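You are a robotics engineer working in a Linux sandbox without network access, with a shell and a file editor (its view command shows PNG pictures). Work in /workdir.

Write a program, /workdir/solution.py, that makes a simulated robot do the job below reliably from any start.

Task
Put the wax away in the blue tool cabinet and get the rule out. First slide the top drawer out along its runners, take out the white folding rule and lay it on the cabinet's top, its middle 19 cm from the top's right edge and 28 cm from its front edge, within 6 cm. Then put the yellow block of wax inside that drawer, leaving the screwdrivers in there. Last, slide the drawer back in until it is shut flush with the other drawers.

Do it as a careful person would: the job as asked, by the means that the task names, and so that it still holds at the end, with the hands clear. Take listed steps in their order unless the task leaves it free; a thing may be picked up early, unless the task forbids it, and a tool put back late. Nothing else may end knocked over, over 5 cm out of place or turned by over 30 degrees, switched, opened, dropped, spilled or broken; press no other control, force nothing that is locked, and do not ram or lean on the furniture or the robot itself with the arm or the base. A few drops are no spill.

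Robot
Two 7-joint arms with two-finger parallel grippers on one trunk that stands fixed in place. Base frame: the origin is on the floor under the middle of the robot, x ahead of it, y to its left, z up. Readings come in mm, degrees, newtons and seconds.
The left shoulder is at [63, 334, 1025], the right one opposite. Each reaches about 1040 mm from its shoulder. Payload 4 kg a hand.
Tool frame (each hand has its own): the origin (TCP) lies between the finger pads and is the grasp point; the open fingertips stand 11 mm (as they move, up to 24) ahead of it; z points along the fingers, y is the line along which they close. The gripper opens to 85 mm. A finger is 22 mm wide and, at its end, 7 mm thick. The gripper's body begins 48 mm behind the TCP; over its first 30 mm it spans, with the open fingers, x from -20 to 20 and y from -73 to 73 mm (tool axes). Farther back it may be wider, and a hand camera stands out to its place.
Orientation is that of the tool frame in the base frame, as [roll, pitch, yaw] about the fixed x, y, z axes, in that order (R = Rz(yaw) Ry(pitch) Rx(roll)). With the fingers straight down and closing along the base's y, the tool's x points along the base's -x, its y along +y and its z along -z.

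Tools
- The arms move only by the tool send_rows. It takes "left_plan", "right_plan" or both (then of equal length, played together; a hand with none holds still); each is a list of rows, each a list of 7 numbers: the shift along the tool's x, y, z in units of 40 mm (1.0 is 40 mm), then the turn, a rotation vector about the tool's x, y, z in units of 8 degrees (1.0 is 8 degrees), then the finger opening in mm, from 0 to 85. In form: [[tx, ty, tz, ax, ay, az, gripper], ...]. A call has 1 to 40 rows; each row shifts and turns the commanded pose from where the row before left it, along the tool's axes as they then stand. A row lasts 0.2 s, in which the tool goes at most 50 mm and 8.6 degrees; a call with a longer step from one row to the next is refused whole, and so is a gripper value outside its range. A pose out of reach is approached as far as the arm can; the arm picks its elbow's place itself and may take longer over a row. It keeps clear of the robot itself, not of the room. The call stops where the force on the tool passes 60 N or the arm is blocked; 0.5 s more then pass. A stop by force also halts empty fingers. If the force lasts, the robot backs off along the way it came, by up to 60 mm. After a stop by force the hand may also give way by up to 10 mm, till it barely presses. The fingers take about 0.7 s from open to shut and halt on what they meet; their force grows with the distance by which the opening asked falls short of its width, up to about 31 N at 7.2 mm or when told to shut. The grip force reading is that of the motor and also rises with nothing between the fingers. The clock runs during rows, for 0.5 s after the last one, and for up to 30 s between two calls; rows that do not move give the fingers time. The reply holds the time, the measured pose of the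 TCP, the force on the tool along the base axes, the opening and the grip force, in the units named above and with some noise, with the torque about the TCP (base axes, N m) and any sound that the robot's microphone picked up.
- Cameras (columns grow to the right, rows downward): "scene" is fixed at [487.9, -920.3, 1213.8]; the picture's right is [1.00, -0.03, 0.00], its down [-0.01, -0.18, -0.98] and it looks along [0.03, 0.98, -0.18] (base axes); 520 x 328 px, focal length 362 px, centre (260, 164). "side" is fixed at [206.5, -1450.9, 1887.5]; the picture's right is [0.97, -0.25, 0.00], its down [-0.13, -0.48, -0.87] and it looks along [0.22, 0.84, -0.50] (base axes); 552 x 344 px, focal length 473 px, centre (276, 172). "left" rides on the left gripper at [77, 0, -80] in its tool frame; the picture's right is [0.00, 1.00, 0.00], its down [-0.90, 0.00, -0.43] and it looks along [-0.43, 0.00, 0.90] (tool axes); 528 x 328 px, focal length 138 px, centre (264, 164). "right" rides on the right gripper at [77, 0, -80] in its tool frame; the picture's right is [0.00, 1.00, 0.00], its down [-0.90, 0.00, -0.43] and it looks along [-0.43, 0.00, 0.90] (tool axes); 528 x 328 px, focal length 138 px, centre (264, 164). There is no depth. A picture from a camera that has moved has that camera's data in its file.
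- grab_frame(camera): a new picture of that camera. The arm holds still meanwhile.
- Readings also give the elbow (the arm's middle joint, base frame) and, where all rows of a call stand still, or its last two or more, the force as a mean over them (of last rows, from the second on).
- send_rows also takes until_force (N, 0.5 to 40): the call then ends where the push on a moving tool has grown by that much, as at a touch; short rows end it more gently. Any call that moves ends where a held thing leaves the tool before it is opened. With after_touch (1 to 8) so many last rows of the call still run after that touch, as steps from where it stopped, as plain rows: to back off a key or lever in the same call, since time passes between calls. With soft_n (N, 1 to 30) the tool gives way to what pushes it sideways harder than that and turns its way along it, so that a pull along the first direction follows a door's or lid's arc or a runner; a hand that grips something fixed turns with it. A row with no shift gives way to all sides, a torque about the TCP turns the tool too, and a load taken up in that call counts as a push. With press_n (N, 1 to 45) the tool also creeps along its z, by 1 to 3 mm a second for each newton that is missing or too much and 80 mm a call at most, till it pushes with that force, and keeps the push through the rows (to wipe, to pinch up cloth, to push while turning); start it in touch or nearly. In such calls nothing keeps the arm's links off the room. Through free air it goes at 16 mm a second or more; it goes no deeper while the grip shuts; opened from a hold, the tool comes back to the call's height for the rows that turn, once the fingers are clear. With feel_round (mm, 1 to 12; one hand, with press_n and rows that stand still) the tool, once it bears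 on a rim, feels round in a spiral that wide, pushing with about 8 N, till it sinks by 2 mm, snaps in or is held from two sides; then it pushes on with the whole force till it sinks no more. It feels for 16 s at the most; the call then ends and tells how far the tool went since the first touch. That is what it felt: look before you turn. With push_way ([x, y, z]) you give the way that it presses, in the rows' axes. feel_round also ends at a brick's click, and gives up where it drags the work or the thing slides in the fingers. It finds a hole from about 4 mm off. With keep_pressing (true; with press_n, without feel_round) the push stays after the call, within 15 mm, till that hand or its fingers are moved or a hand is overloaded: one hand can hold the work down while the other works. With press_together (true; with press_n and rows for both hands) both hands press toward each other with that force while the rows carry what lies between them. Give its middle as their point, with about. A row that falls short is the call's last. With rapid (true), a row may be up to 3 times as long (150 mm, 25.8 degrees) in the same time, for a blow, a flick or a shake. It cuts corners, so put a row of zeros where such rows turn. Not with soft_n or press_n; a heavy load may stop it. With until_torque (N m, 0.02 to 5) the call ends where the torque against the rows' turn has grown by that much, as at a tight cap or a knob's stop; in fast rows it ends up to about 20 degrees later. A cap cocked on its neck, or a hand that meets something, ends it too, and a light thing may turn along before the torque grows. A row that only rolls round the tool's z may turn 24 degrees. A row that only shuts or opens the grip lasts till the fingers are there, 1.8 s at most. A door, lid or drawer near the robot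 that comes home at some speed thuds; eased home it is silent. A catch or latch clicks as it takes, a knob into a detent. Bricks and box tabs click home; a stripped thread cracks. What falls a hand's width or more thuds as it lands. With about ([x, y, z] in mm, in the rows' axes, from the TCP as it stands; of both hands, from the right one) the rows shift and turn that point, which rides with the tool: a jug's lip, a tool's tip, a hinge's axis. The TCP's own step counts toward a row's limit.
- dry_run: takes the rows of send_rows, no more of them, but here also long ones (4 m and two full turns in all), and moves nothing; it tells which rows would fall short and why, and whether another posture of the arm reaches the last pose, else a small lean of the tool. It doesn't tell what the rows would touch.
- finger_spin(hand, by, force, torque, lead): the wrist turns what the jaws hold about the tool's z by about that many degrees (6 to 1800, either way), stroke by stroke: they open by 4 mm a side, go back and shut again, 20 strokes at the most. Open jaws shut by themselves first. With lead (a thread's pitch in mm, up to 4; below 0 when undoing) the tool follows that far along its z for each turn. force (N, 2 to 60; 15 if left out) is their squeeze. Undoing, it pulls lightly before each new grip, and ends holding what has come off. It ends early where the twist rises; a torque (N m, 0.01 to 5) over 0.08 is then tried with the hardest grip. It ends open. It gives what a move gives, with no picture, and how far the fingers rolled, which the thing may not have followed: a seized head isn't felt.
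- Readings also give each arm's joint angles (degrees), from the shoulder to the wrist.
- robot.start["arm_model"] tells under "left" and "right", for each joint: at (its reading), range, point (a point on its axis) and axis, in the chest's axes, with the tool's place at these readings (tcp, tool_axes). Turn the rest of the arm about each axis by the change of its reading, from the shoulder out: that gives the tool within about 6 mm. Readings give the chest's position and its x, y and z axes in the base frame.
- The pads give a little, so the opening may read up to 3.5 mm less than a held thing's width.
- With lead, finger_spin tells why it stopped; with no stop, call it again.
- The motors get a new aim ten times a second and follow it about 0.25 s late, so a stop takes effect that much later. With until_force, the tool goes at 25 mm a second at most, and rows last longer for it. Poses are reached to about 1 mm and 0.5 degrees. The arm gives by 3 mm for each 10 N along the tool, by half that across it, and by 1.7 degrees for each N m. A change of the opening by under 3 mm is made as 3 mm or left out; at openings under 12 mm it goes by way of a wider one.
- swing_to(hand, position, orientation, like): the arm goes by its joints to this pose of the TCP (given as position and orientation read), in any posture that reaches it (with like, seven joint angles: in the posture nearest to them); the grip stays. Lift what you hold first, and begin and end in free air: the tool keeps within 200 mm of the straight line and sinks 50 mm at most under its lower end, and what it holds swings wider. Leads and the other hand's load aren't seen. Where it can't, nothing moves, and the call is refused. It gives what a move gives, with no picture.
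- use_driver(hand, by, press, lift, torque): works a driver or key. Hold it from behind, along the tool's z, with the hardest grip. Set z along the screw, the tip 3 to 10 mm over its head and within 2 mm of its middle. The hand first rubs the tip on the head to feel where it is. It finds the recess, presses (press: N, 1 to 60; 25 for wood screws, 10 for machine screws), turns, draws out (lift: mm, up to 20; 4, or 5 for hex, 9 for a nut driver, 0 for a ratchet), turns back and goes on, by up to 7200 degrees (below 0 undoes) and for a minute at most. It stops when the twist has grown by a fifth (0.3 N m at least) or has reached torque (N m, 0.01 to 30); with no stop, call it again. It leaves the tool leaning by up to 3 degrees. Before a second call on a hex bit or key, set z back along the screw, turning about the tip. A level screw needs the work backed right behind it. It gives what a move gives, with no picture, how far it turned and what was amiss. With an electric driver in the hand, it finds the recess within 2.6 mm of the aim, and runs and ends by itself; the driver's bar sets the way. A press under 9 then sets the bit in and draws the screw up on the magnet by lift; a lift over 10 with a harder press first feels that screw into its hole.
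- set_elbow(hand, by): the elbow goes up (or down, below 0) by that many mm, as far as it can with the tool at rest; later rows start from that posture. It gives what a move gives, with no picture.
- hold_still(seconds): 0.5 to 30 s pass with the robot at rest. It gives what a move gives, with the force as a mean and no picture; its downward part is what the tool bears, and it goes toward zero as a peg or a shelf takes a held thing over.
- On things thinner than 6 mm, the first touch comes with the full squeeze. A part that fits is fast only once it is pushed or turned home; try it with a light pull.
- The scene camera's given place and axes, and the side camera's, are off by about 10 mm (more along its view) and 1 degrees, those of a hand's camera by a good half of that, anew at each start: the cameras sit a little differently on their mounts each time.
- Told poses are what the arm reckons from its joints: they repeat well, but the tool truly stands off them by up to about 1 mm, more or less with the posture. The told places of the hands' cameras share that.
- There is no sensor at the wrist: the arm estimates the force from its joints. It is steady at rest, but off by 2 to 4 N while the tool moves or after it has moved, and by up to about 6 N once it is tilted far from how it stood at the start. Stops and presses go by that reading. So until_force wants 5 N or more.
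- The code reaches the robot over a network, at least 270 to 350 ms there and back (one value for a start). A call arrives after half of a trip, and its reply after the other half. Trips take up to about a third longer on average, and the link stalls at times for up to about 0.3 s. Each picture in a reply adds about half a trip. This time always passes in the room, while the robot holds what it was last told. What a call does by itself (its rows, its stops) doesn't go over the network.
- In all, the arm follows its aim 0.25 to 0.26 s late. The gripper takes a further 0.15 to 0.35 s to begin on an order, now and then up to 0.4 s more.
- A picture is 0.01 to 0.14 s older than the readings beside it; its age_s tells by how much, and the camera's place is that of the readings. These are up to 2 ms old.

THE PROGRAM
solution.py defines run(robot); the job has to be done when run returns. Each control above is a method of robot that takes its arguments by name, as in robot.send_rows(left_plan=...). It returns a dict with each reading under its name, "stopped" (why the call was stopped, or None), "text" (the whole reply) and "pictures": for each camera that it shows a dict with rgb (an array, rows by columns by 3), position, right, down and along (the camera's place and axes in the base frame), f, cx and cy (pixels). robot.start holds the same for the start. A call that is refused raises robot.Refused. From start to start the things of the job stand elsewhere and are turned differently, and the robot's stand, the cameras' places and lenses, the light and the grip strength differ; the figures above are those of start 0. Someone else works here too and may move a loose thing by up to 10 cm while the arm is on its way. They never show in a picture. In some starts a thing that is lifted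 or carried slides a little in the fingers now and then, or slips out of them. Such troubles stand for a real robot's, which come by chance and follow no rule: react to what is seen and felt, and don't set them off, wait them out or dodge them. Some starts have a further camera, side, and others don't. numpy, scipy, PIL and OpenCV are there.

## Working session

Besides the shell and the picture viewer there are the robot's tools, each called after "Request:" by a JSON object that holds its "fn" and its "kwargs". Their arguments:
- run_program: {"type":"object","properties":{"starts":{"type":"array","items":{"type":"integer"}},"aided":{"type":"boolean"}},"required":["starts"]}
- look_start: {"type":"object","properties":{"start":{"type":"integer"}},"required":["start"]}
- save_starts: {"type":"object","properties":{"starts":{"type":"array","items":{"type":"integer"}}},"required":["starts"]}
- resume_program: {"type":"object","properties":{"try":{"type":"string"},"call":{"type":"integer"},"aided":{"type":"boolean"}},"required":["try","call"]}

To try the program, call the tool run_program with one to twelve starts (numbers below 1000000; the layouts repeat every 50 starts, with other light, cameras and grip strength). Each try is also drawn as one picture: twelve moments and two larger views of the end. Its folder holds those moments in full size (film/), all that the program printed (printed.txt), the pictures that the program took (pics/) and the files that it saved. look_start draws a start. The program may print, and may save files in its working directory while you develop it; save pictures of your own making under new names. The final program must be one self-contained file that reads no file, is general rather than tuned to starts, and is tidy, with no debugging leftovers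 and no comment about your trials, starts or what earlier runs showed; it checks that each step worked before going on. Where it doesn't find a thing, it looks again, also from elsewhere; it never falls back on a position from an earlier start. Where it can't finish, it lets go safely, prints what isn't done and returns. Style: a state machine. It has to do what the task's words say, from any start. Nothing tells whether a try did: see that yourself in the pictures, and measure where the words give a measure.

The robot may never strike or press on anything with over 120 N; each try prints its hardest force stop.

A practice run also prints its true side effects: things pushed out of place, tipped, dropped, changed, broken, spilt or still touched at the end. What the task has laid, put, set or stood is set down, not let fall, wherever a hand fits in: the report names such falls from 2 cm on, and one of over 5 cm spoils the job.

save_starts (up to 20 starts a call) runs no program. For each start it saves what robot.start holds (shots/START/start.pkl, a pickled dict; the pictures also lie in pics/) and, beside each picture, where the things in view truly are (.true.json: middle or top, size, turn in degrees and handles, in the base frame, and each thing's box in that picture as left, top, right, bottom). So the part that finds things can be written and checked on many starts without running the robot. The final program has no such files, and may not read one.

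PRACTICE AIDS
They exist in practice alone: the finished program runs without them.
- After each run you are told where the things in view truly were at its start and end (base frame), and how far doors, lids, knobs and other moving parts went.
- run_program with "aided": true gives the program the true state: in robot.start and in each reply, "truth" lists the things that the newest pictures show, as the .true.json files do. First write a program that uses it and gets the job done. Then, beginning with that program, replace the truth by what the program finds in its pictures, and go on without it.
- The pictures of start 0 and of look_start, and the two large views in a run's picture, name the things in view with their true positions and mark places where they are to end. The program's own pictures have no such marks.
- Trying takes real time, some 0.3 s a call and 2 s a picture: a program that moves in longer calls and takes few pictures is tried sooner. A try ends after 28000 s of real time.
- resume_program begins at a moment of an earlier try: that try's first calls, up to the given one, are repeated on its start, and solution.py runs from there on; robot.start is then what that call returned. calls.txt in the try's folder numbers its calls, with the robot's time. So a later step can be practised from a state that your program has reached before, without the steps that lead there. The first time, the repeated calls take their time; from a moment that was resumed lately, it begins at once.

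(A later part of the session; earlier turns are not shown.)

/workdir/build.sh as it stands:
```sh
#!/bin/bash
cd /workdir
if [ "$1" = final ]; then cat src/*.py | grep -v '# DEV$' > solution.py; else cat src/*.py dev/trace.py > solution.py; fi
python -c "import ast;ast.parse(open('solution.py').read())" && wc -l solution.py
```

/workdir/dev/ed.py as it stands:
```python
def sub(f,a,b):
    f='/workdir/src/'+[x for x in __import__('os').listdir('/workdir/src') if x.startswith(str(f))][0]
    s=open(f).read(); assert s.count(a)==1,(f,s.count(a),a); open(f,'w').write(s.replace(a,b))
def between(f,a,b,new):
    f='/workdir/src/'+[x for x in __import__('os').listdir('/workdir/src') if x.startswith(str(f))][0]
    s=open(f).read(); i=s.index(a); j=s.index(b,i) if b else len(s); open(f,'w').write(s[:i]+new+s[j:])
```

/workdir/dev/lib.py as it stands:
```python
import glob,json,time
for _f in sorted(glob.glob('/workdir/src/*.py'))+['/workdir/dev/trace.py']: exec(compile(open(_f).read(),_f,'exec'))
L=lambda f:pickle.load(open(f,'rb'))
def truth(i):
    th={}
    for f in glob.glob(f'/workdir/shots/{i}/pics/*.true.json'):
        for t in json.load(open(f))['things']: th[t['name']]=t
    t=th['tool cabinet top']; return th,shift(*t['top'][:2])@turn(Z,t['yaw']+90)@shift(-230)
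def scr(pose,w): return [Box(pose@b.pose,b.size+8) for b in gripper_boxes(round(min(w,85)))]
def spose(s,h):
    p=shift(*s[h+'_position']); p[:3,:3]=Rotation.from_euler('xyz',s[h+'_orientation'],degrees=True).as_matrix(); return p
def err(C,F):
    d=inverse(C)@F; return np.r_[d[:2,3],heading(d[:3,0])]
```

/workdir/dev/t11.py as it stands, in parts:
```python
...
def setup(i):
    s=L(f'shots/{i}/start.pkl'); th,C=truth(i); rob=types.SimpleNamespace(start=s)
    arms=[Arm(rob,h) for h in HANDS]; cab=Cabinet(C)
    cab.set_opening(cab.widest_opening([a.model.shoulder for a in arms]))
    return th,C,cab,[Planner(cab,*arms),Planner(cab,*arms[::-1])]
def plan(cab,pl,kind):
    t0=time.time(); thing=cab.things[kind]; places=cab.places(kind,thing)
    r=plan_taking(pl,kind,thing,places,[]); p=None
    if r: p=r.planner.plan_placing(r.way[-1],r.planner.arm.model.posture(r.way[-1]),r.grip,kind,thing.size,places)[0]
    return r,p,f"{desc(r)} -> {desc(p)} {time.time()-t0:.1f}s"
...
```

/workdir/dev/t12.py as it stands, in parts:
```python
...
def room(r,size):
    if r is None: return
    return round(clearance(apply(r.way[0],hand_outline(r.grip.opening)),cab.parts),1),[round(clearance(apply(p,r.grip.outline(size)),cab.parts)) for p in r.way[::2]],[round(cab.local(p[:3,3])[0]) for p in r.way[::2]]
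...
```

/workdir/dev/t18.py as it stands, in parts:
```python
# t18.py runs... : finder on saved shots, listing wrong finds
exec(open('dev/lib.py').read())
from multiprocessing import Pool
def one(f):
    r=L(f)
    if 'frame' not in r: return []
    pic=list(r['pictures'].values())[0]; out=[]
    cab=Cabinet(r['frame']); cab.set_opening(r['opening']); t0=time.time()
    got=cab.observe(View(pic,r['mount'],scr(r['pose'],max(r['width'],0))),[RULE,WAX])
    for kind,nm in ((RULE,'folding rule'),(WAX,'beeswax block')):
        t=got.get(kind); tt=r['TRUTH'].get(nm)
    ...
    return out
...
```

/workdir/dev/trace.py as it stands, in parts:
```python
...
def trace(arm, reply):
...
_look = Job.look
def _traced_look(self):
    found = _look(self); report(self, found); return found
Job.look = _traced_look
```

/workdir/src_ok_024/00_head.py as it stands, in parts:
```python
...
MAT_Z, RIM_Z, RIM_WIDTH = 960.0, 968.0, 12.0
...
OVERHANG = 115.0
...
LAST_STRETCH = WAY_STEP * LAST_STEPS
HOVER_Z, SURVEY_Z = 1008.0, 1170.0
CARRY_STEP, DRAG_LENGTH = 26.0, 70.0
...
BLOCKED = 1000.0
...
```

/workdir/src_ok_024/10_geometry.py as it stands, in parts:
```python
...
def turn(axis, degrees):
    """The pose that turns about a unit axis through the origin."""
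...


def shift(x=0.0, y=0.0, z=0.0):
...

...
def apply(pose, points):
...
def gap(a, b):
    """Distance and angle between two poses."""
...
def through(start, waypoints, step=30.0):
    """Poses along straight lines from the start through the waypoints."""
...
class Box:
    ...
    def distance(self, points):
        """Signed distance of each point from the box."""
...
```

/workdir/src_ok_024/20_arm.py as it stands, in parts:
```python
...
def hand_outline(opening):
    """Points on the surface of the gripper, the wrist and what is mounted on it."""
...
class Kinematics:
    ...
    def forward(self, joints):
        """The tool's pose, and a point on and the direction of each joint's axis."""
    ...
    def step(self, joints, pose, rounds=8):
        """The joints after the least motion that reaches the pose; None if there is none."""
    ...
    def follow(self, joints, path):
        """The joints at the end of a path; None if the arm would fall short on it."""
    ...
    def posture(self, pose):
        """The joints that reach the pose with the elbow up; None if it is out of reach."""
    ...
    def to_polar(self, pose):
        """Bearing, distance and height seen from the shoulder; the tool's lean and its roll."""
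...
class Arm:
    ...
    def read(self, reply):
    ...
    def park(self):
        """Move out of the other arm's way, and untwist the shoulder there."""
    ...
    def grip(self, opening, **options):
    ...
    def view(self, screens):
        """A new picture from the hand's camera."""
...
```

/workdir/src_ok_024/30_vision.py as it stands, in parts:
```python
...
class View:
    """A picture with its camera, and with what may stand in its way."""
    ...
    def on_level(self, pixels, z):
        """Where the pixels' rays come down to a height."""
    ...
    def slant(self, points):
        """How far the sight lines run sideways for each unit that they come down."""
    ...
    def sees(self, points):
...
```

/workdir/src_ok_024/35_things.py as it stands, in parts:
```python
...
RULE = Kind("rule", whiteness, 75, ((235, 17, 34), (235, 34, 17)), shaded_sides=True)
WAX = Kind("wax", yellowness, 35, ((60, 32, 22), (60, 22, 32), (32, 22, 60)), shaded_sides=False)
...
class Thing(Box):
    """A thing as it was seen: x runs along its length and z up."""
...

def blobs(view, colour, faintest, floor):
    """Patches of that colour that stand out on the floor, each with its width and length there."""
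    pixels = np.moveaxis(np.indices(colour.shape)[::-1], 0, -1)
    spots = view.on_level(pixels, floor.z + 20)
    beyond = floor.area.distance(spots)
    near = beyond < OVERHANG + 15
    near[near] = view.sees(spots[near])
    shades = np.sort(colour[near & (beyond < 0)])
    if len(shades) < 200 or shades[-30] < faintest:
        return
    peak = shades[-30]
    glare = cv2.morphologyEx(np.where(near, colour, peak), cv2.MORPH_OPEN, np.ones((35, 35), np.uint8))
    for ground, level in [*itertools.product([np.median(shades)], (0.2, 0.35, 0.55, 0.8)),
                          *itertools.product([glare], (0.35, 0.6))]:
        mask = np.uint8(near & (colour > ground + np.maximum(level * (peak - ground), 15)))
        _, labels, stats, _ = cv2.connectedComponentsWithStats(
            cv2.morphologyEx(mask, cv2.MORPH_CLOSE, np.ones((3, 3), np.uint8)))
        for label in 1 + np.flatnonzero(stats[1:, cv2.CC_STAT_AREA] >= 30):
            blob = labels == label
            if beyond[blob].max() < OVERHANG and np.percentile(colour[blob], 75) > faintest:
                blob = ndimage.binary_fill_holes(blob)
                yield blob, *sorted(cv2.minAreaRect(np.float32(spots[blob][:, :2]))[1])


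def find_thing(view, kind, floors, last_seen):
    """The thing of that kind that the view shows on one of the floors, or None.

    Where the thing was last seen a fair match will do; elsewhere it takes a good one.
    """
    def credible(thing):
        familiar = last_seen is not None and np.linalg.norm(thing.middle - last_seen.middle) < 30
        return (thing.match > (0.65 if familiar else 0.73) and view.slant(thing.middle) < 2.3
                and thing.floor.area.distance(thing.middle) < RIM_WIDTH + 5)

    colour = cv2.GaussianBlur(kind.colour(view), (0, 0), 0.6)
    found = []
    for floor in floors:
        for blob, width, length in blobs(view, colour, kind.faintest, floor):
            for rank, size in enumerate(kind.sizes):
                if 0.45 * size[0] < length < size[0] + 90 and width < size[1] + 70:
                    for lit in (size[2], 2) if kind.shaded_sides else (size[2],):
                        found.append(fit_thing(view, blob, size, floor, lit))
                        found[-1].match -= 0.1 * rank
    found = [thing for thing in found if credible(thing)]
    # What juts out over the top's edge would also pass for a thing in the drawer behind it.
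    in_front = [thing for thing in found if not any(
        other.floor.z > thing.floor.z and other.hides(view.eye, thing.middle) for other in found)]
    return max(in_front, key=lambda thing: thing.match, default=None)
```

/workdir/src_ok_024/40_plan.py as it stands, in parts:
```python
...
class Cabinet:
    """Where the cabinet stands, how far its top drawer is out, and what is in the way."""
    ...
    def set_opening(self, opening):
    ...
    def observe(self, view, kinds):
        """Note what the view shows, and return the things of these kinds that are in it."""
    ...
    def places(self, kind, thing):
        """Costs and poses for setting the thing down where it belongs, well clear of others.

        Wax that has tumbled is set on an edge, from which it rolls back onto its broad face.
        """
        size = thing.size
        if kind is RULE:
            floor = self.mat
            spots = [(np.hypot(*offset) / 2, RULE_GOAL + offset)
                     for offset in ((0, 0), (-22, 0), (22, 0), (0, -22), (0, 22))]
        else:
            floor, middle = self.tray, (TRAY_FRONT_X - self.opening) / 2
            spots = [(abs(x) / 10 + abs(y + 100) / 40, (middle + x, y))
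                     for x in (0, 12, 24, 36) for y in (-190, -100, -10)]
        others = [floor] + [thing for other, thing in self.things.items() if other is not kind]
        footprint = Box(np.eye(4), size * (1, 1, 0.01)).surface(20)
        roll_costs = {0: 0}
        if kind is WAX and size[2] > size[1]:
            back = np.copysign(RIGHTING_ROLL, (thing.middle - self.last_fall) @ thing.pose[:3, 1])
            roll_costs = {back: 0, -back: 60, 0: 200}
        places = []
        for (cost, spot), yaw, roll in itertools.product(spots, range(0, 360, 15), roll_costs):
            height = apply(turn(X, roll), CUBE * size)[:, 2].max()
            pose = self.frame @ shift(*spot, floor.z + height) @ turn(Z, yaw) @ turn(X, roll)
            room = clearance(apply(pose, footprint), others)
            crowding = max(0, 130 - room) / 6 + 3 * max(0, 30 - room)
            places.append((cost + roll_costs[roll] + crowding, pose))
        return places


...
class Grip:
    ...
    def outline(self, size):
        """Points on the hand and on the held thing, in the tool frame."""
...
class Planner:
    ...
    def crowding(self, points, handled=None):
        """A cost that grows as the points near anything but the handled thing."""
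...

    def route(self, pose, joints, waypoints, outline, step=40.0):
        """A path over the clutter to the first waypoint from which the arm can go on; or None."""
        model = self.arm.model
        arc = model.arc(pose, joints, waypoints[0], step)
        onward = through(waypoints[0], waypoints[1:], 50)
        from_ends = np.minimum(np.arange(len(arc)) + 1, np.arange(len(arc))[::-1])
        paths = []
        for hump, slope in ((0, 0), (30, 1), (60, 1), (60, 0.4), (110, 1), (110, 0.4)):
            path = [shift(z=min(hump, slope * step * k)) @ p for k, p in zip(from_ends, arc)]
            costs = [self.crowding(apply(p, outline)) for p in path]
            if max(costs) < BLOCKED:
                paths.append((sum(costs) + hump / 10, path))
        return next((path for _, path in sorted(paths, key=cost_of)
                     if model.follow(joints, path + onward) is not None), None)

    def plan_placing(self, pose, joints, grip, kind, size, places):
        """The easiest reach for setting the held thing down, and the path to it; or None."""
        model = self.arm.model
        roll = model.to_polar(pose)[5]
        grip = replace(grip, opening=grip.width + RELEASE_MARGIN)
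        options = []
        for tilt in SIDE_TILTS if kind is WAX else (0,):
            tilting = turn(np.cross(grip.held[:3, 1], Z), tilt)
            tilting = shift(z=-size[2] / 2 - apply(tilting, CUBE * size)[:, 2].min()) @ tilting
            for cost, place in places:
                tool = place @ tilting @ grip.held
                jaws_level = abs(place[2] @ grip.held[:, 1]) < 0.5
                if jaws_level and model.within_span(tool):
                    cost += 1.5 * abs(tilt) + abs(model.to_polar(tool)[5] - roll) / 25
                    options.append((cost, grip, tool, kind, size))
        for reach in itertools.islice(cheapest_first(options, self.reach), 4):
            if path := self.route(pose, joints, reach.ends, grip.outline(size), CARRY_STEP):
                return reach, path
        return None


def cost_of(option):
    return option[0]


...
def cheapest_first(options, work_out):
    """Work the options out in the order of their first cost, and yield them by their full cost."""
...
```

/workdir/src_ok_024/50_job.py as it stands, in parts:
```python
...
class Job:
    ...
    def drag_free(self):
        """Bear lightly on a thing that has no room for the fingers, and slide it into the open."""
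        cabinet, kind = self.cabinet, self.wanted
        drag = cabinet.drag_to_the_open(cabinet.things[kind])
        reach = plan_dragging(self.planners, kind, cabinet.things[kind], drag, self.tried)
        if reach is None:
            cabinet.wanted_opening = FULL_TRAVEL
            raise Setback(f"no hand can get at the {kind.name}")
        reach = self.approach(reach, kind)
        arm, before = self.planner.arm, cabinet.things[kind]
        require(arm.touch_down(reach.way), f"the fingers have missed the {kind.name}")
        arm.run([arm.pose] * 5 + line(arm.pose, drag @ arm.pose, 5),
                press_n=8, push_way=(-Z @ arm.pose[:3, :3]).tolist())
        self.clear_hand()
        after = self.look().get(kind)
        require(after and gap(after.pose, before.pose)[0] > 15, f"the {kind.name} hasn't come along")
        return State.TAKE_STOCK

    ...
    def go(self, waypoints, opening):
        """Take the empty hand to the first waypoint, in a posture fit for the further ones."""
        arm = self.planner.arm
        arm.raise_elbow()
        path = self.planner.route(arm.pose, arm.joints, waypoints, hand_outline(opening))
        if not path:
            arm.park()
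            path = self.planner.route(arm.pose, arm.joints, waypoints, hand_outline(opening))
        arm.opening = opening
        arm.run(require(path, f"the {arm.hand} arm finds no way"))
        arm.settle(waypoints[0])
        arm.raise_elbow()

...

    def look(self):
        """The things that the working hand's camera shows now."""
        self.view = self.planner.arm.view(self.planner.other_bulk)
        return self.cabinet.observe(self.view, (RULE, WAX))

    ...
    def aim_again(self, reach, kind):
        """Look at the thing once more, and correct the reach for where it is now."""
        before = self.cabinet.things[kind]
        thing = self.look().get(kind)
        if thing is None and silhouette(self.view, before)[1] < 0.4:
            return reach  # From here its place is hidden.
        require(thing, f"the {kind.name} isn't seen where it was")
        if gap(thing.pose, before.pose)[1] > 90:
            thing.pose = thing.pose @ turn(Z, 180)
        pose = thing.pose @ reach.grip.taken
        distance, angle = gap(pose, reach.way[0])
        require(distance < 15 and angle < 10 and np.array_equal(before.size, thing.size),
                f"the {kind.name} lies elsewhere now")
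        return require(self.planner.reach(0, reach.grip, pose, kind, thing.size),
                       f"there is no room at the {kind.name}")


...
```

```bash
cd /workdir && grep -v '^ *$' runs/029_start39/printed.txt | cut -c1-200 | sed -n 14,90p
```

```text
    228.3 l ease<pick_up 364,49,826 o -180,0,56 F 0,0,0 w 75.9 q 64,34,31,111,-26,42,-74
    230.3 l grip<pick_up 364,49,827 o -180,0,56 F 0,0,0 w 31.8 q 64,34,32,111,-26,42,-74
    234.5 l ease<pick_up 364,48,914 o 180,0,57 F 1,0,-1 w 0.0 q 69,25,36,106,-18,55,-81 stopped in row 15 (left hand): the held thing left the tool; the commanded pose is now the measured one
PICK_UP: stopped in row 15 (left hand): the held thing left the tool; the commanded pose is now the measured one
STATE RECOVER
    235.9 l pause<recover 364,48,914 o 180,0,57 F 1,0,-1 w 0.0 q 69,25,36,106,-18,55,-81
    238.0 l grip<clear_hand 364,48,914 o 180,0,57 F 1,0,-1 w 76.3 q 69,25,36,106,-18,55,-81
    243.4 l ease<clear_hand 364,49,1028 o 180,0,57 F 1,0,-1 w 76.3 q 71,17,38,93,-11,73,-88
STATE TAKE_STOCK
  SEEN #4 wax [-123. -102.  810.] yaw 56 m0.97  err [-0. -2.  0.] -1 clutter 0 235
STATE PICK_UP
  PLAN l c0/g0 o76 r417 l(-0,0) roll-81 aside0
    251.7 l go<approach 365,47,1036 o -180,0,-124 F 2,0,0 w 85.0 q 48,15,7,90,-2,74,83
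  SEEN #5 wax [-122.  -99.  810.] yaw 56 m0.96  err [0. 1. 0.] -1 clutter 335 218
    255.3 l grip<approach 365,47,1036 o -180,0,-124 F 2,0,0 w 76.3 q 48,15,7,90,-2,74,83
    263.3 l ease<approach 366,50,862 o 180,0,-124 F 0,-1,0 w 76.3 q 47,28,6,108,-4,45,86
  SEEN #6 wax [-121.  -99.  810.] yaw 56 m0.97  err [1. 1. 0.] -1 clutter 335 218
    268.3 l ease<pick_up 367,49,826 o 180,0,-124 F 0,1,-1 w 76.3 q 46,32,5,110,-4,39,86
    270.3 l grip<pick_up 367,49,826 o -180,0,-124 F 0,1,-1 w 31.8 q 46,32,5,110,-4,38,85
    275.4 l ease<pick_up 366,50,937 o -180,0,-124 F 1,0,-1 w 0.0 q 47,21,6,102,-3,57,85 heard: thud stopped in row 19 (left hand): the held thing left the tool; the commanded pose is now the measured 
PICK_UP: stopped in row 19 (left hand): the held thing left the tool; the commanded pose is now the measured one
STATE RECOVER
    276.8 l pause<recover 366,50,937 o -180,0,-124 F 1,0,-1 w 0.0 q 47,21,6,102,-3,57,85
    278.8 l grip<clear_hand 366,50,937 o -180,0,-124 F 1,0,-1 w 75.9 q 47,21,6,102,-3,57,85
    283.2 l ease<clear_hand 366,50,1028 o -180,0,-124 F 0,-1,-1 w 75.9 q 46,16,6,92,-2,72,84
STATE TAKE_STOCK
  SEEN #7 wax [-121. -100.  810.] yaw 56 m0.98  err [1. 1. 0.] 0 clutter 341 214
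STATE PICK_UP
  PLAN l c2/g2 o76 r417 l(20,3) roll99 aside0
    293.0 l go<approach 365,43,1038 o -180,-20,56 F 1,1,0 w 84.7 q 85,23,41,87,5,79,-102
  SEEN #8 wax [-122. -102.  810.] yaw 57 m0.99  err [ 0. -0.  0.] 1 clutter 341 221
    300.7 l grip<approach 365,44,1038 o -180,-20,56 F 0,1,0 w 75.9 q 84,23,41,87,5,79,-102
    308.8 l ease<approach 364,42,866 o 180,-20,57 F 0,0,0 w 75.9 q 81,36,37,103,-2,52,-104
  SEEN #9 clutter 341 224
PICK_UP: the wax isn't seen where it was
STATE RECOVER
    312.5 l pause<recover 364,42,866 o 180,-20,57 F 0,0,0 w 75.9 q 81,36,37,103,-2,52,-104
    319.9 l ease<clear_hand 363,42,1027 o 180,-20,57 F 1,0,-2 w 75.9 q 84,24,41,89,4,77,-103
STATE TAKE_STOCK
  SEEN #10 wax [-202. -102.  810.] yaw 57 m0.98  err [-1. -0.  0.] -1 clutter 341 220
STATE PICK_UP
  PLAN r c0/g0 o76 r439 l(-0,0) roll-2 aside0
    328.8 l park<use 328,484,1150 o 180,0,120 F 0,-1,-1 w 75.9 q 44,-7,67,90,6,92,-97
    333.1 l swing<park 328,486,1150 o 180,0,120 F 2,1,-1 w 75.9 q -13,-1,17,89,0,92,-90
    337.7 r go<approach 286,47,1037 o 180,0,58 F 2,-1,1 w 85.0 q 58,19,-2,85,1,76,-2
  SEEN #11 wax [-201. -104.  810.] yaw 58 m0.98  err [ 1. -3.  0.] -0 clutter 341 220
    341.6 r grip<approach 286,46,1037 o -180,0,57 F 1,-1,2 w 76.3 q 58,19,-2,85,0,76,-2
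    349.6 r ease<approach 288,44,862 o 180,0,58 F -1,1,1 w 76.3 q 58,30,-1,104,1,46,-2
  SEEN #12 wax [-199. -103.  810.] yaw 58 m0.97  err [ 2. -2.  0.] -0 clutter 341 220
    354.6 r ease<pick_up 288,45,826 o 180,0,58 F 0,0,1 w 76.3 q 58,34,-1,105,1,41,-2
    356.6 r grip<pick_up 289,46,827 o 180,0,58 F -1,0,1 w 31.8 q 58,34,-1,105,1,41,-2
    365.9 r ease<pick_up 290,44,1036 o -180,0,58 F 0,-2,-2 w 31.8 q 56,19,-3,86,1,76,-1
STATE SET_DOWN
  PLAN r c2/g0 o45 r405 l(-0,0) roll-1 aside0
    367.9 r set_down 344,-42,1037 o -180,0,45 F 0,0,-1 w 31.8 q 46,14,2,92,-1,74,1
    375.9 r ease<set_down 344,-42,862 o 180,0,45 F 0,-1,1 w 31.8 q 47,27,2,110,-1,44,0
    379.9 r touch_down<set_down 343,-42,827 o -180,0,45 F 1,0,2 w 31.8 q 47,30,2,112,-2,37,1 stopped in row 16 (right hand): the force on the tool changed by as much as was asked; the commanded pose n
    381.6 r grip<set_down 343,-42,827 o -180,0,45 F 1,0,1 w 44.8 q 47,30,2,112,-2,37,1
    390.8 r ease<set_down 344,-42,1037 o 180,0,45 F 1,0,-1 w 44.8 q 46,14,1,92,0,74,0
    392.6 r grip<set_down 345,-42,1036 o -180,0,45 F 0,0,0 w 84.7 q 46,14,1,92,-1,74,0
STATE TAKE_STOCK
  SEEN #13 wax [-144. -193.  810.] yaw 46 m0.98  err [ 1. -3.  0.] 1 clutter 341 218
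    397.0 r go<visit 299,80,1100 o 180,0,60 F 0,-1,-1 w 84.7 q 56,23,-5,68,2,89,-2
    398.1 r move<settle 302,78,1100 o -180,0,60 F 0,-1,-1 w 84.7 q 56,22,-5,68,2,89,-1
  SEEN #14 wax [-144. -195.  810.] yaw 45 m0.93  err [ 1. -5.  0.] -0 clutter 341 205
    403.1 r go<visit 659,77,1141 o -180,-25,34 F 0,2,1 w 84.7 q 35,44,4,28,-3,83,1
  SEEN #15 rule [ 285. -153.  977.] yaw 46 m0.97  err [ 3. -4.  0.] 1 wax [-151. -196.  810.] yaw 44 m0.86  err [-6. -5.  0.] -1 clutter 825 204
STATE SHUT_DRAWER
    410.7 r go<shut_drawer 107,88,1042 o 180,0,180 F 1,0,1 w 0.0 q 60,19,-32,88,11,76,86
    411.7 r move<settle 107,90,1045 o -180,0,180 F 0,0,0 w 0.0 q 60,19,-32,86,10,78,86
    417.4 r ease<shut_drawer 106,87,925 o 180,0,180 F 0,0,1 w 0.0 q 63,26,-29,101,14,57,83
    431.1 r shut_drawer<<module> 425,88,925 o 180,0,-180 F -5,-1,1 w 0.0 q 36,42,-25,72,17,70,119
    435.7 r shut_drawer<<module> 443,87,925 o 180,0,180 F -1,-1,-1 w 0.0 q 35,43,-25,70,17,71,121 heard: click stopped in row 19 (right hand): the force on the tool changed by as much as was asked; th
  SHUT -1.0496742152401453
    437.2 r move<shut_drawer 419,87,926 o 180,0,180 F 2,0,1 w 0.0 q 36,41,-25,74,17,69,118
    442.4 r ease<clear_hand 418,87,1033 o 180,0,180 F 0,1,-2 w 0.0 q 37,37,-27,61,16,86,120
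    446.9 r go<shut_drawer 429,149,1080 o -180,0,52 F 1,-1,0 w 85.0 q 52,45,-1,33,0,102,0
```

```bash
cd /workdir && cat > solution.py <<'E'
def run(robot):
    s=robot.start
    print(s['left_position'],s['left_orientation'],s['left_width'],s['left_grip_force'])
    r=robot.grab_frame(camera='left')
    print([t for t in r['truth'] if 'wax' in t['name']])
    open('/workdir/shots/39/start.pkl','rb').close()
E
```

```text
(no output)
```

Request:
{"fn": "resume_program", "kwargs": {"try": "025_start39", "call": 67, "aided": true}}

```text
start 39: the program ran to its end; ended at 201 s after 1 calls; force stops 0; side effects: wax is still touched; picture: runs/030_start39/film.png
truly, at the start (base frame, mm): top tool cabinet drawer middle [609.0, 150.0, 841.0], slid to 0.0 (shut 0.0, open 375.0); tool cabinet top top [718.0, 150.0, 960.0], turned -90.0 degrees; beeswax block middle [531.0, 116.0, 971.0], turned -114.0 degrees
truly, at the end (base frame, mm): top tool cabinet drawer middle [294.0, 150.0, 841.0], slid to 315.2 (shut 0.0, open 375.0); folding rule middle [770.0, -1.0, 977.0], turned 45.0 degrees; tool cabinet top top [718.0, 150.0, 960.0], turned -90.0 degrees; beeswax block middle [531.0, 115.0, 1019.0], turned -114.0 degrees; top tool cabinet drawer inside top [394.0, 150.0, 799.0], turned -90.0 degrees; safety goggles middle [699.0, 293.0, 997.0], turned -75.0 degrees; flat screwdriver middle [477.0, 249.0, 814.0], turned -95.0 degrees; second tool cabinet drawer middle [609.0, 150.0, 694.0], slid to 0.0 (shut 0.0, open 375.0); stubby screwdriver middle [257.0, 339.0, 815.0], turned -65.0 degrees
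truly, parts that move: top tool cabinet drawer slides from 0 (shut) to 375 (open) mm: 0 at the start, 0 to 315.2 on the way, 315.2 at the end; second tool cabinet drawer slides from 0 (shut) to 375 (open) mm: 0 at the start, 0 to 0 on the way, 0 at the end; third tool cabinet drawer slides from 0 (shut) to 375 (open) mm: 0 at the start, 0 to 0 on the way, 0 at the end
[531.6, 115.4, 1032.7] [-179.8, 9.8, -23.8] 59.8 37.3
[{'name': 'beeswax block', 'centre': [531.0, 115.0, 1019.0], 'size': [60.0, 32.0, 22.0], 'yaw': -114.0, 'tilt': 0, 'foot_top_z': [1008.0, 1030.0]}]
```

```bash
cd /workdir && python - <<'E'
exec(open('dev/ed.py').read())
between(40,'    def route(self','    def plan_placing','''    def lift_needed(self, points):
        """The least lift that gives the points the most room."""
        best_cost, best = np.inf, 0
        for lift in range(0, HIGHEST_LIFT + 1, 15):
            cost = self.crowding(points + lift * Z)
            if cost < best_cost:
                best_cost, best = cost, lift
            if cost == 0:
                break
        return best

    def route(self, pose, joints, waypoints, outline, step=40.0):
        """The cost of a path over the clutter to the first waypoint, and that path.

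        The path is None if the arm can't follow it and go on through the further waypoints.
        """
        model = self.arm.model
        arc = model.arc(pose, joints, waypoints[0], step)
        onward = through(waypoints[0], waypoints[1:], 50)
        needs = np.array([self.lift_needed(apply(each, outline)) for each in arc])
        along = step * np.arange(len(arc))
        ramps = np.minimum(along + step, along[::-1])
        for ceiling, slope in itertools.product(range(needs.max(), -1, -15), (0.4, 1)):
            humps = needs.clip(0, ceiling) - slope * np.abs(along[:, None] - along)
            path = [shift(z=lift) @ each for lift, each in zip(humps.max(axis=1).clip(0, ramps), arc)]
            if model.follow(joints, path + onward) is not None:
                cost = max(self.crowding(apply(each, outline)) for each in path)
                return cost, path if cost < BLOCKED else None
        return BLOCKED, None

''')
between(40,'        for reach in itertools.islice(cheapest_first(options, self.reach), 4):','def cost_of','''        best = None
        for reach in itertools.islice(cheapest_first(options, self.reach), 4):
            if best and best[0].cost < reach.cost + 5:
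                break
            cost, path = self.route(pose, joints, reach.ends, grip.outline(size), CARRY_STEP)
            reach.cost += cost
            if path and (not best or reach.cost < best[0].cost):
                best = reach, path
        return best


''')
sub(50,'''        path = self.planner.route(arm.pose, arm.joints, waypoints, hand_outline(opening))
        if not path:
            arm.park()
            path = self.planner.route(''','''        _, path = self.planner.route(arm.pose, arm.joints, waypoints, hand_outline(opening))
        if not path:
            arm.park()
            _, path = self.planner.route(''')
sub('00','HOVER_Z, SURVEY_Z = 1008.0, 1170.0','HOVER_Z, SURVEY_Z, HIGHEST_LIFT = 1008.0, 1170.0, 120')
sub(40,'''        Wax that has tumbled is set on an edge, from which it rolls back onto its broad face.
''','''        A thing that has fallen there is set down away from where it landed. Wax that has tumbled
        is set on an edge, from which it rolls back onto its broad face.
''')
sub(40,'''            places.append((cost + roll_costs[roll] + crowding, pose))
''','''            nearness = 2 * max(0, 80 - gap(pose, thing.pose)[0])
            places.append((cost + roll_costs[roll] + crowding + nearness, pose))
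''')
E
grep -n 'route(' src/*.py dev/*.py; cat dev/t11.py; python dev/t20.py | awk 'NR<5 || NR%3==0'
```

```text
src/40_plan.py:270:    def route(self, pose, joints, waypoints, outline, step=40.0):
src/40_plan.py:308:            cost, path = self.route(pose, joints, reach.ends, grip.outline(size), CARRY_STEP)
src/50_job.py:294:        _, path = self.planner.route(arm.pose, arm.joints, waypoints, hand_outline(opening))
src/50_job.py:297:            _, path = self.planner.route(arm.pose, arm.joints, waypoints, hand_outline(opening))
exec(open('dev/lib.py').read())
import types
trace=lambda *a:None
def setup(i):
    s=L(f'shots/{i}/start.pkl'); th,C=truth(i); rob=types.SimpleNamespace(start=s)
    arms=[Arm(rob,h) for h in HANDS]; cab=Cabinet(C)
    cab.set_opening(cab.widest_opening([a.model.shoulder for a in arms]))
    return th,C,cab,[Planner(cab,*arms),Planner(cab,*arms[::-1])]
def plan(cab,pl,kind):
    t0=time.time(); thing=cab.things[kind]; places=cab.places(kind,thing)
    r=plan_taking(pl,kind,thing,places,[]); p=None
    if r: p=r.planner.plan_placing(r.way[-1],r.planner.arm.model.posture(r.way[-1]),r.grip,kind,thing.size,places)[0]
    return r,p,f"{desc(r)} -> {desc(p)} {time.time()-t0:.1f}s"
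if __name__=='__main__':
  rng=np.random.default_rng(int(sys.argv[1]))
  for i in map(int,sys.argv[2:]):
    th,C,cab,pl=setup(i)
    w=th['beeswax block']; cab.things[WAX]=Thing(shift(*w['centre'])@turn(Z,w['yaw']),np.array(WAX.sizes[0]),cab.mat,1)
    while 1:
        u,v,y=rng.uniform(105,150),rng.uniform(-220,-20),rng.uniform(0,180)
        t=Thing(C@shift(u-cab.opening,v,816)@turn(Z,y),np.array(RULE.sizes[0]),cab.tray,1)
        if cab.tray.area.distance(t.corners()).max()<0: break
    cab.things[RULE]=t
    r,p,txt=plan(cab,pl,RULE)
    if p: cab.things[RULE]=Thing(p.way[0]@inverse(p.grip.held),t.size,cab.mat,1)
    else: del cab.things[RULE]
    print(i,cab.opening,f'({u:.0f},{v:.0f},{y:.0f})',txt,'|',plan(cab,pl,WAX)[2],flush=True)
    0.0 l __init__<<module> 406,215,1138 o -180,0,180 F 0,0,0 w 85.2 q -36,22,-80,81,22,95,138
    0.0 r __init__<<module> 346,-147,1184 o 180,0,-180 F 0,0,0 w 85.2 q 32,4,0,77,0,99,148
r c13/g3 o61 r496 l(27,14) roll117 aside18
r c15/g3 o30 r775 l(-13,-27) roll-25 aside0
[ 360.3   93.9 1039.6] 145 0 1002.4595678626773
[ 390.5   97.3 1039.5] 130 0 992.7271312027681
[ 421.4   98.9 1039.4] 105 0 983.7465040863668
[ 453.    98.7 1039.4] 86 0 976.1946376296357
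[ 485.2   96.5 1066.9] 78 0 998.2314982183466
[ 517.9   92.3 1098. ] 59 0 1026.257476454999
[ 550.9   86.1 1129.1] 17 2 1056.755471944214
[ 584.2   77.9 1129.1] 18 0 1058.053397963086
[ 617.7   67.6 1129. ] 22 0 1061.9031853686847
[ 651.1   55.2 1097.7] 70 0 1036.8285085424322
[ 684.5   40.7 1066.4] 74 0 1013.5717573584304
[ 717.7   24.  1038.8] 89 0 995.128713057917
[ 750.5    5.2 1038.7] 112 0 1004.7945834240905
```

```bash
cd /workdir && cat > dev/t21.py <<'E'
# edge contrast of accepted finds
exec(open('dev/lib.py').read())
from multiprocessing import Pool
orig=fit_thing
def fit_thing(view,blob,*a):
    t=orig(view,blob,*a); t.blob=blob; return t
def one(f):
    r=L(f)
    if 'frame' not in r: return []
    pic=list(r['pictures'].values())[0]; out=[]
    cab=Cabinet(r['frame']); cab.set_opening(r['opening'])
    v=View(pic,r['mount'],scr(r['pose'],max(r['width'],0)))
    got=cab.observe(v,[RULE,WAX])
    for kind,nm in ((RULE,'folding rule'),(WAX,'beeswax block')):
        t=got.get(kind); tt=r['TRUTH'].get(nm)
        if t:
            c=cv2.GaussianBlur(kind.colour(v),(0,0),.6)
            px=np.moveaxis(np.indices(c.shape)[::-1],0,-1); near=v.sees(v.on_level(px,t.floor.z+20))
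            ring=(cv2.dilate(np.uint8(t.blob),np.ones((9,9),'u1'))>t.blob)&near
            out.append((f[5:-4],kind.name,round(t.match,2),round(np.linalg.norm(t.middle-tt['centre'])) if tt else 999,round(float(np.percentile(c[ring],30)/np.median(c[t.blob])),2) if ring.any() else -1))
    return out
if __name__=='__main__':
    cv2.setNumThreads(1)
    fs=sorted(sum([glob.glob(f'runs/{a}*/shot_*.pkl') for a in sys.argv[1:]],[]))
    with Pool(2) as p: R=sum(p.map(one,fs),[])
    print(len(fs),len(R))
    for k in ('rule','wax'): print(k,np.percentile([r[4]*100 for r in R if r[1]==k and r[3]<15],[0,5,50,95,99,100]))
    for r in R:
        if r[3]>14 or r[4]>.6: print(*r)
E
time python dev/t21.py 017 024 026 029
```

```text
462 374
rule [ 8.  11.8 20.  31.  39.  45. ]
wax [0. 0. 0. 0. 0. 2.]
024_start502/shot_12_left rule 0.76 15 0.47
026_start39/shot_15_left rule 0.77 98 0.41
026_start39/shot_16_left rule 0.75 430 0.86
real	7m56.149s
user	14m39.931s
sys	0m54.474s
```

```bash
cd /workdir && python - <<'E'
exec(open('dev/ed.py').read())
sub(35,'''            if beyond[blob].max() < OVERHANG and np.percentile(colour[blob], 75) > faintest:
                blob = ndimage.binary_fill_holes(blob)
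''','''            if beyond[blob].max() < OVERHANG and is_distinct(blob, colour, faintest):
                blob = ndimage.binary_fill_holes(blob)
''')
sub(35,'''def blobs(view''','''def is_distinct(blob, colour, faintest):
    """Whether the colour is strong in the blob and, unlike a glare's, falls off at its edge."""
    around = cv2.dilate(np.uint8(blob), np.ones((9, 9), np.uint8)) > blob
    return np.percentile(colour[blob], 75) > max(faintest, 1.45 * np.percentile(colour[around], 30))


def blobs(view''')
between(35,'    def credible(thing):','    colour = cv2.GaussianBlur','''    def score(thing):
        familiar = last_seen is not None and np.linalg.norm(thing.middle - last_seen.middle) < 30
        return thing.match + 0.08 * familiar

    def credible(thing):
        return (score(thing) > 0.73 and view.slant(thing.middle) < 2.3
                and thing.floor.area.distance(thing.middle) < RIM_WIDTH + 5)

''')
sub(35,'return max(in_front, key=lambda thing: thing.match, default=None)','return max(in_front, key=score, default=None)')
sub(50,'''    def look(self):
        """The things that the working hand's camera shows now."""''','''    def look(self, kinds=(RULE, WAX)):
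        """The things of these kinds that the working hand's camera shows now."""''')
sub(50,'return self.cabinet.observe(self.view, (RULE, WAX))','return self.cabinet.observe(self.view, kinds)')
sub(50,'after = self.look().get(kind)','after = self.look([kind]).get(kind)')
sub(50,'thing = self.look().get(kind)','thing = self.look([kind]).get(kind)')
s=open('dev/trace.py').read().replace('def _traced_look(self):\n    found = _look(self)','def _traced_look(self, *a):\n    found = _look(self, *a)'); open('dev/trace.py','w').write(s)
E
python dev/dbg.py rule runs/026_start39/shot_1[56]*.pkl; time python dev/t18.py 024 026 029
```

```text
runs/026_start39/shot_15_left.pkl True [(0.77, [214.0, -219.0, 977.0], (235, 17, 34), 34), (0.72, [283.0, -152.0, 977.0], (235, 17, 34), 34), (0.68, [256.0, -191.0, 977.0], (235, 17, 34), 34)]
runs/026_start39/shot_16_left.pkl False [(0.64, [192.0, -221.0, 977.0], (235, 17, 34), 34), (0.62, [277.0, -162.0, 977.0], (235, 17, 34), 34), (0.5, [246.0, -237.0, 968.0], (235, 34, 17), 17)]
264 shots 212 finds; time [2.4 5.4]
024_start502/shot_12_left rule 0.76 [ 296. -151.  968.] 15 4.6
026_start39/shot_15_left rule 0.77 [ 214. -219.  977.] 98 3.8
real	3m49.740s
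user	7m4.666s
sys	0m11.600s
```

```bash
cd /workdir && (python dev/t11.py 1 0 1 2 3 4 4 4 5 6 7 8 9 10 11 12 > /tmp/a.txt & python dev/t11.py 2 13 14 15 16 17 18 19 20 21 22 23 27 31 39 > /tmp/b.txt; wait; cat /tmp/a.txt /tmp/b.txt | sed -E 's/ (o|r|roll|aside)-?[0-9]+//g'); grep -B4 -A4 'finds no way' runs/024*/printed.txt | cut -c1-190
```

```text
0 315.0 (148,-158,76) l c8/g3 l(-22,-20) -> l c4/g3 l(-1,-30) 1.1s | l c1/g1 l(-10,-2) -> l c0/g1 l(-9,-3) 0.5s
1 315.0 (142,-138,99) r c8/g3 l(-23,20) -> r c5/g3 l(-3,-30) 0.4s | l c39/g1 l(-5,-9) -> l c2/g1 l(-9,-3) 0.9s
2 315.0 (106,-69,97) r c22/g3 l(17,-24) -> r c2/g3 l(3,-30) 1.2s | l c3/g3 l(-28,-11) -> l c2/g3 l(-26,-14) 0.4s
3 315.0 (120,-62,55) l c7/g3 l(-30,-2) -> l c3/g3 l(-19,-23) 0.3s | l c0/g0 l(-0,0) -> l c3/g0 l(-0,0) 0.4s
4 161.0 (148,-75,97) r c198/g58 l(-35,9) -> r c2/g58 l(-30,4) 7.2s | r c0/g0 l(0,-0) -> r c73/g0 l(-0,-0) 62.9s
4 161.0 (107,-114,83) r c124/g13 l(-5,9) -> r c1/g13 l(-6,8) 15.8s | r c0/g0 l(0,-0) -> r c73/g0 l(-0,-0) 60.1s
4 161.0 (128,-118,136) r c111/g40 l(-18,8) -> r c2/g40 l(-19,7) 9.6s | r c0/g0 l(0,-0) -> r c73/g0 l(-0,-0) 45.7s
5 315.0 (112,-56,123) r c3/g3 l(26,-15) -> r c3/g3 l(1,-30) 0.2s | l c1/g1 l(-9,4) -> l c0/g1 l(-9,4) 0.3s
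6 315.0 (140,-182,144) r c3/g3 l(29,6) -> r c11/g3 l(19,-23) 0.5s | r c0/g0 l(0,0) -> r c0/g0 l(0,0) 0.3s
7 315.0 (144,-45,85) l c9/g4 l(-32,-23) -> l c2/g4 l(-13,-38) 0.4s | r c0/g0 l(-0,-0) -> r c0/g0 l(-0,-0) 0.3s
8 315.0 (137,-53,51) l c3/g3 l(-30,2) -> l c3/g3 l(-19,-23) 0.3s | r c0/g0 l(-0,-0) -> r c0/g0 l(-0,-0) 0.3s
9 315.0 (145,-135,106) r c6/g3 l(24,-18) -> r c1/g3 l(10,-28) 0.4s | l c0/g0 l(-0,-0) -> l c0/g0 l(-0,-0) 0.3s
10 315.0 (142,-43,119) r c3/g3 l(27,-14) -> r c2/g3 l(19,-23) 0.4s | l c25/g10 l(-8,5) -> l c0/g10 l(-9,4) 0.6s
11 315.0 (142,-207,149) r c16/g16 l(-30,-5) -> r c25/g16 l(1,-30) 0.9s | l c0/g0 l(-0,0) -> l c3/g0 l(-0,0) 0.4s
12 315.0 (112,-145,57) l c4/g4 l(-39,-11) -> l c3/g4 l(6,-40) 0.3s | l c3/g1 l(3,-10) -> l c2/g1 l(9,-3) 0.5s
13 315.0 (135,-108,27) l c3/g3 l(-30,5) -> l c5/g3 l(-1,-30) 1.1s | l c8/g4 l(-36,-17) -> l c0/g4 l(-38,-13) 0.6s
14 315.0 (124,-86,76) l c6/g3 l(25,17) -> l c4/g3 l(13,-27) 0.4s | l c0/g0 l(-0,-0) -> l c0/g0 l(-0,-0) 0.3s
15 315.0 (133,-27,123) r c3/g3 l(27,-14) -> r c2/g3 l(10,-28) 0.3s | l c0/g0 l(-0,-0) -> l c0/g0 l(-0,-0) 0.4s
16 315.0 (123,-183,62) l c8/g4 l(-36,-18) -> l c15/g4 l(-13,-38) 0.8s | r c5/g2 l(14,-14) -> r c1/g2 l(17,-10) 0.4s
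17 315.0 (128,-42,140) r c3/g3 l(30,-4) -> r c3/g3 l(19,-23) 0.4s | l c0/g0 l(-0,-0) -> l c0/g0 l(-0,-0) 0.4s
18 315.0 (119,-35,85) l c8/g3 l(24,19) -> l c4/g3 l(13,-27) 0.4s | l c1/g1 l(0,-10) -> l c4/g1 l(10,-3) 0.7s
19 315.0 (114,-43,122) r c4/g4 l(36,-17) -> r c2/g4 l(15,-37) 0.3s | r c1/g1 l(2,-10) -> r c3/g1 l(4,-9) 0.4s
20 315.0 (143,-91,73) l c5/g3 l(-25,-17) -> l c3/g3 l(-1,-30) 0.3s | l c15/g10 l(-0,-0) -> l c0/g10 l(-0,-0) 0.5s
21 315.0 (125,-42,110) r c4/g4 l(34,-21) -> r c22/g4 l(-5,-40) 0.5s | r c12/g1 l(2,-10) -> r c0/g1 l(3,-10) 0.4s
22 315.0 (142,-120,125) r c4/g4 l(39,-7) -> r c18/g4 l(5,-40) 0.5s | l c2/g1 l(5,-9) -> l c1/g1 l(8,-6) 0.4s
23 315.0 (122,-25,107) r c4/g4 l(35,-20) -> r c5/g4 l(10,-39) 0.4s | l c2/g2 l(-11,-17) -> l c3/g2 l(-14,-14) 0.4s
27 315.0 (139,-139,35) r c7/g1 l(6,8) -> r c7/g1 l(-4,-9) 0.4s | r c2/g2 l(13,-15) -> r c3/g2 l(20,3) 0.5s
31 315.0 (113,-184,109) r c32/g32 l(19,-5) -> r c41/g32 l(-4,-20) 3.7s | r c0/g0 l(-0,0) -> r c0/g0 l(-0,0) 0.4s
39 315.0 (109,-130,88) r c19/g2 l(-10,17) -> r c30/g2 l(2,-20) 1.2s | l c44/g32 l(-0,0) -> l c0/g32 l(0,0) 0.8s
runs/024_start504/printed.txt-  SEEN #8 rule [-36. -23. 816.] yaw 47 m0.87  err [-1. -0.  0.] 1 wax [ 87. -18. 971.] yaw 123 m0.96  err [ 1. -2.  0.] -1 clutter 480 42
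runs/024_start504/printed.txt-STATE PICK_UP
runs/024_start504/printed.txt-  PLAN r c142/g58 o52 r345 l(-35,19) roll-118 aside-39
runs/024_start504/printed.txt-    143.2 l park<use 330,485,1150 o -180,0,-60 F 1,-1,1 w 84.5 q 2,-2,31,89,1,92,90
runs/024_start504/printed.txt:PICK_UP: the right arm finds no way
runs/024_start504/printed.txt-STATE RECOVER
runs/024_start504/printed.txt-    144.6 r pause<recover 329,-485,1150 o -180,0,-120 F 0,-1,1 w 85.3 q -55,0,-24,87,0,92,-90
runs/024_start504/printed.txt-STATE TAKE_STOCK
runs/024_start504/printed.txt-  SEEN #9 wax [ 86. -17. 971.] yaw 123 m0.94  err [ 2. -0.  0.] -1 clutter 480 42
--
runs/024_start508/printed.txt-  SEEN #8 rule [-205. -137.  816.] yaw 98 m0.96  err [ 0. -1.  0.] -1 wax [ 102. -233.  971.] yaw 42 m0.93  err [ 1. -4.  0.] 0 clutter 526 71
runs/024_start508/printed.txt-STATE PICK_UP
runs/024_start508/printed.txt-  PLAN l c21/g3 o61 r353 l(15,26) roll149 aside0
runs/024_start508/printed.txt-    120.7 r park<use 328,-485,1148 o 180,0,60 F -1,-1,0 w 85.0 q 3,-2,32,90,1,92,89
runs/024_start508/printed.txt:PICK_UP: the left arm finds no way
runs/024_start508/printed.txt-STATE RECOVER
runs/024_start508/printed.txt-    122.2 l pause<recover 329,486,1150 o 180,0,120 F 0,0,0 w 85.0 q -31,-1,-1,88,0,92,-90
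runs/024_start508/printed.txt-STATE TAKE_STOCK
runs/024_start508/printed.txt-  SEEN #9 clutter 526 159
```

```bash
cd /workdir && python - <<'E'
exec(open('dev/ed.py').read())
between(40,'        best = None\n        for reach in itertools.islice(cheapest_first(options, self.reach), 4):','def cost_of','''        plans = []
        for reach in itertools.islice(cheapest_first(options, self.reach), 4):
            cost, path = self.route(pose, joints, reach.ends, grip.outline(size), CARRY_STEP)
            if path:
                reach.cost += cost
                plans.append((reach, path))
            if cost < 10:
                break
        return min(plans, key=lambda plan: plan[0].cost, default=None)


''')
sub(40,'''                cost = max(self.crowding(apply(each, outline)) for each in path)
                return cost, path if cost < BLOCKED else None
        return BLOCKED, None
''','''                costs = [self.crowding(apply(each, outline)) for each in path]
                if max(costs) < BLOCKED:
                    return max(costs) - costs[-1], path
        return BLOCKED, None
''')
E
python dev/t11.py 1 4 4 | sed -E 's/ (o|r|roll|aside)-?[0-9]+//g'
cat > dev/t22.py <<'E'
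__name__='x'; exec(open('dev/t11.py').read())
for i,(x,y,yaw),q in ((8,(-205,-137,98),(-31,-1,-1,88,0,92,-90)),(4,(-36,-23,92),(-55,0,-24,87,0,92,-90))):
    th,C,cab,pl=setup(i)
    t=cab.things[RULE]=Thing(C@shift(x,y,816)@turn(Z,yaw),np.array(RULE.sizes[0]),cab.tray,1)
    r,p,txt=plan(cab,pl,RULE); print(txt)
    m=r.planner.arm.model; q=np.array(q,float); pose=m.forward(q)[0]
    print(m.low,m.high,m.posture(r.way[-1]),m.posture(r.way[0]))
    for e in m.arc(pose,q,r.way[-1])+through(r.way[-1],[r.way[0]],50):
        last=q; q=m.step(q,e)
        if q is None: print('fails',last,m.to_polar(e)); break
    else: print('ok',q, r.planner.route(pose,q,r.ends,hand_outline(85))[0])
E
python dev/t22.py
```

```text
4 161.0 (148,-158,76) r c192/g58 l(-42,23) -> r c7/g58 l(-40,5) 10.4s | r c0/g0 l(0,-0) -> r c73/g0 l(-0,-0) 60.1s
4 161.0 (142,-138,99) r c157/g59 l(-35,19) -> r c6/g59 l(-40,-2) 10.8s | r c0/g0 l(0,-0) -> r c73/g0 l(-0,-0) 62.5s
r c15/g3 o61 r447 l(18,-24) roll38 aside0 -> r c2/g3 o30 r797 l(1,-30) roll2 aside0 1.9s
[-175. -126. -175.    2. -175. -117. -175.] [175. 126. 175. 145. 175. 117. 175.] [ 43.6   7.4   0.  107.8 -31.7  50.8  71.7] [ 43.6  30.6   0.  126.1 -79.6  24.4 129. ]
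ok [ 15.5  37.7 -38.9 125.1 -12.9   5.3  66.4] 1000.0
r c138/g58 o52 r346 l(-35,19) roll-118 aside-39 -> r c1/g58 o30 r527 l(-40,3) roll-94 aside0 22.7s
[-175. -126. -175.    2. -175. -117. -175.] [175. 126. 175. 145. 175. 117. 175.] [  41.3   25.6    0.1   88.4   22.3   99.5 -147.3] [  36.6   44.5    0.1  100.9   26.4   69.3 -156.8]
fails [  14.    46.6  -38.    99.    42.1   87.5 -174.3] [  14.9  346.1  828.8  -35.3   18.7 -117.9]
```

```bash
cd /workdir && ./build.sh
```

```text
1707 solution.py
```

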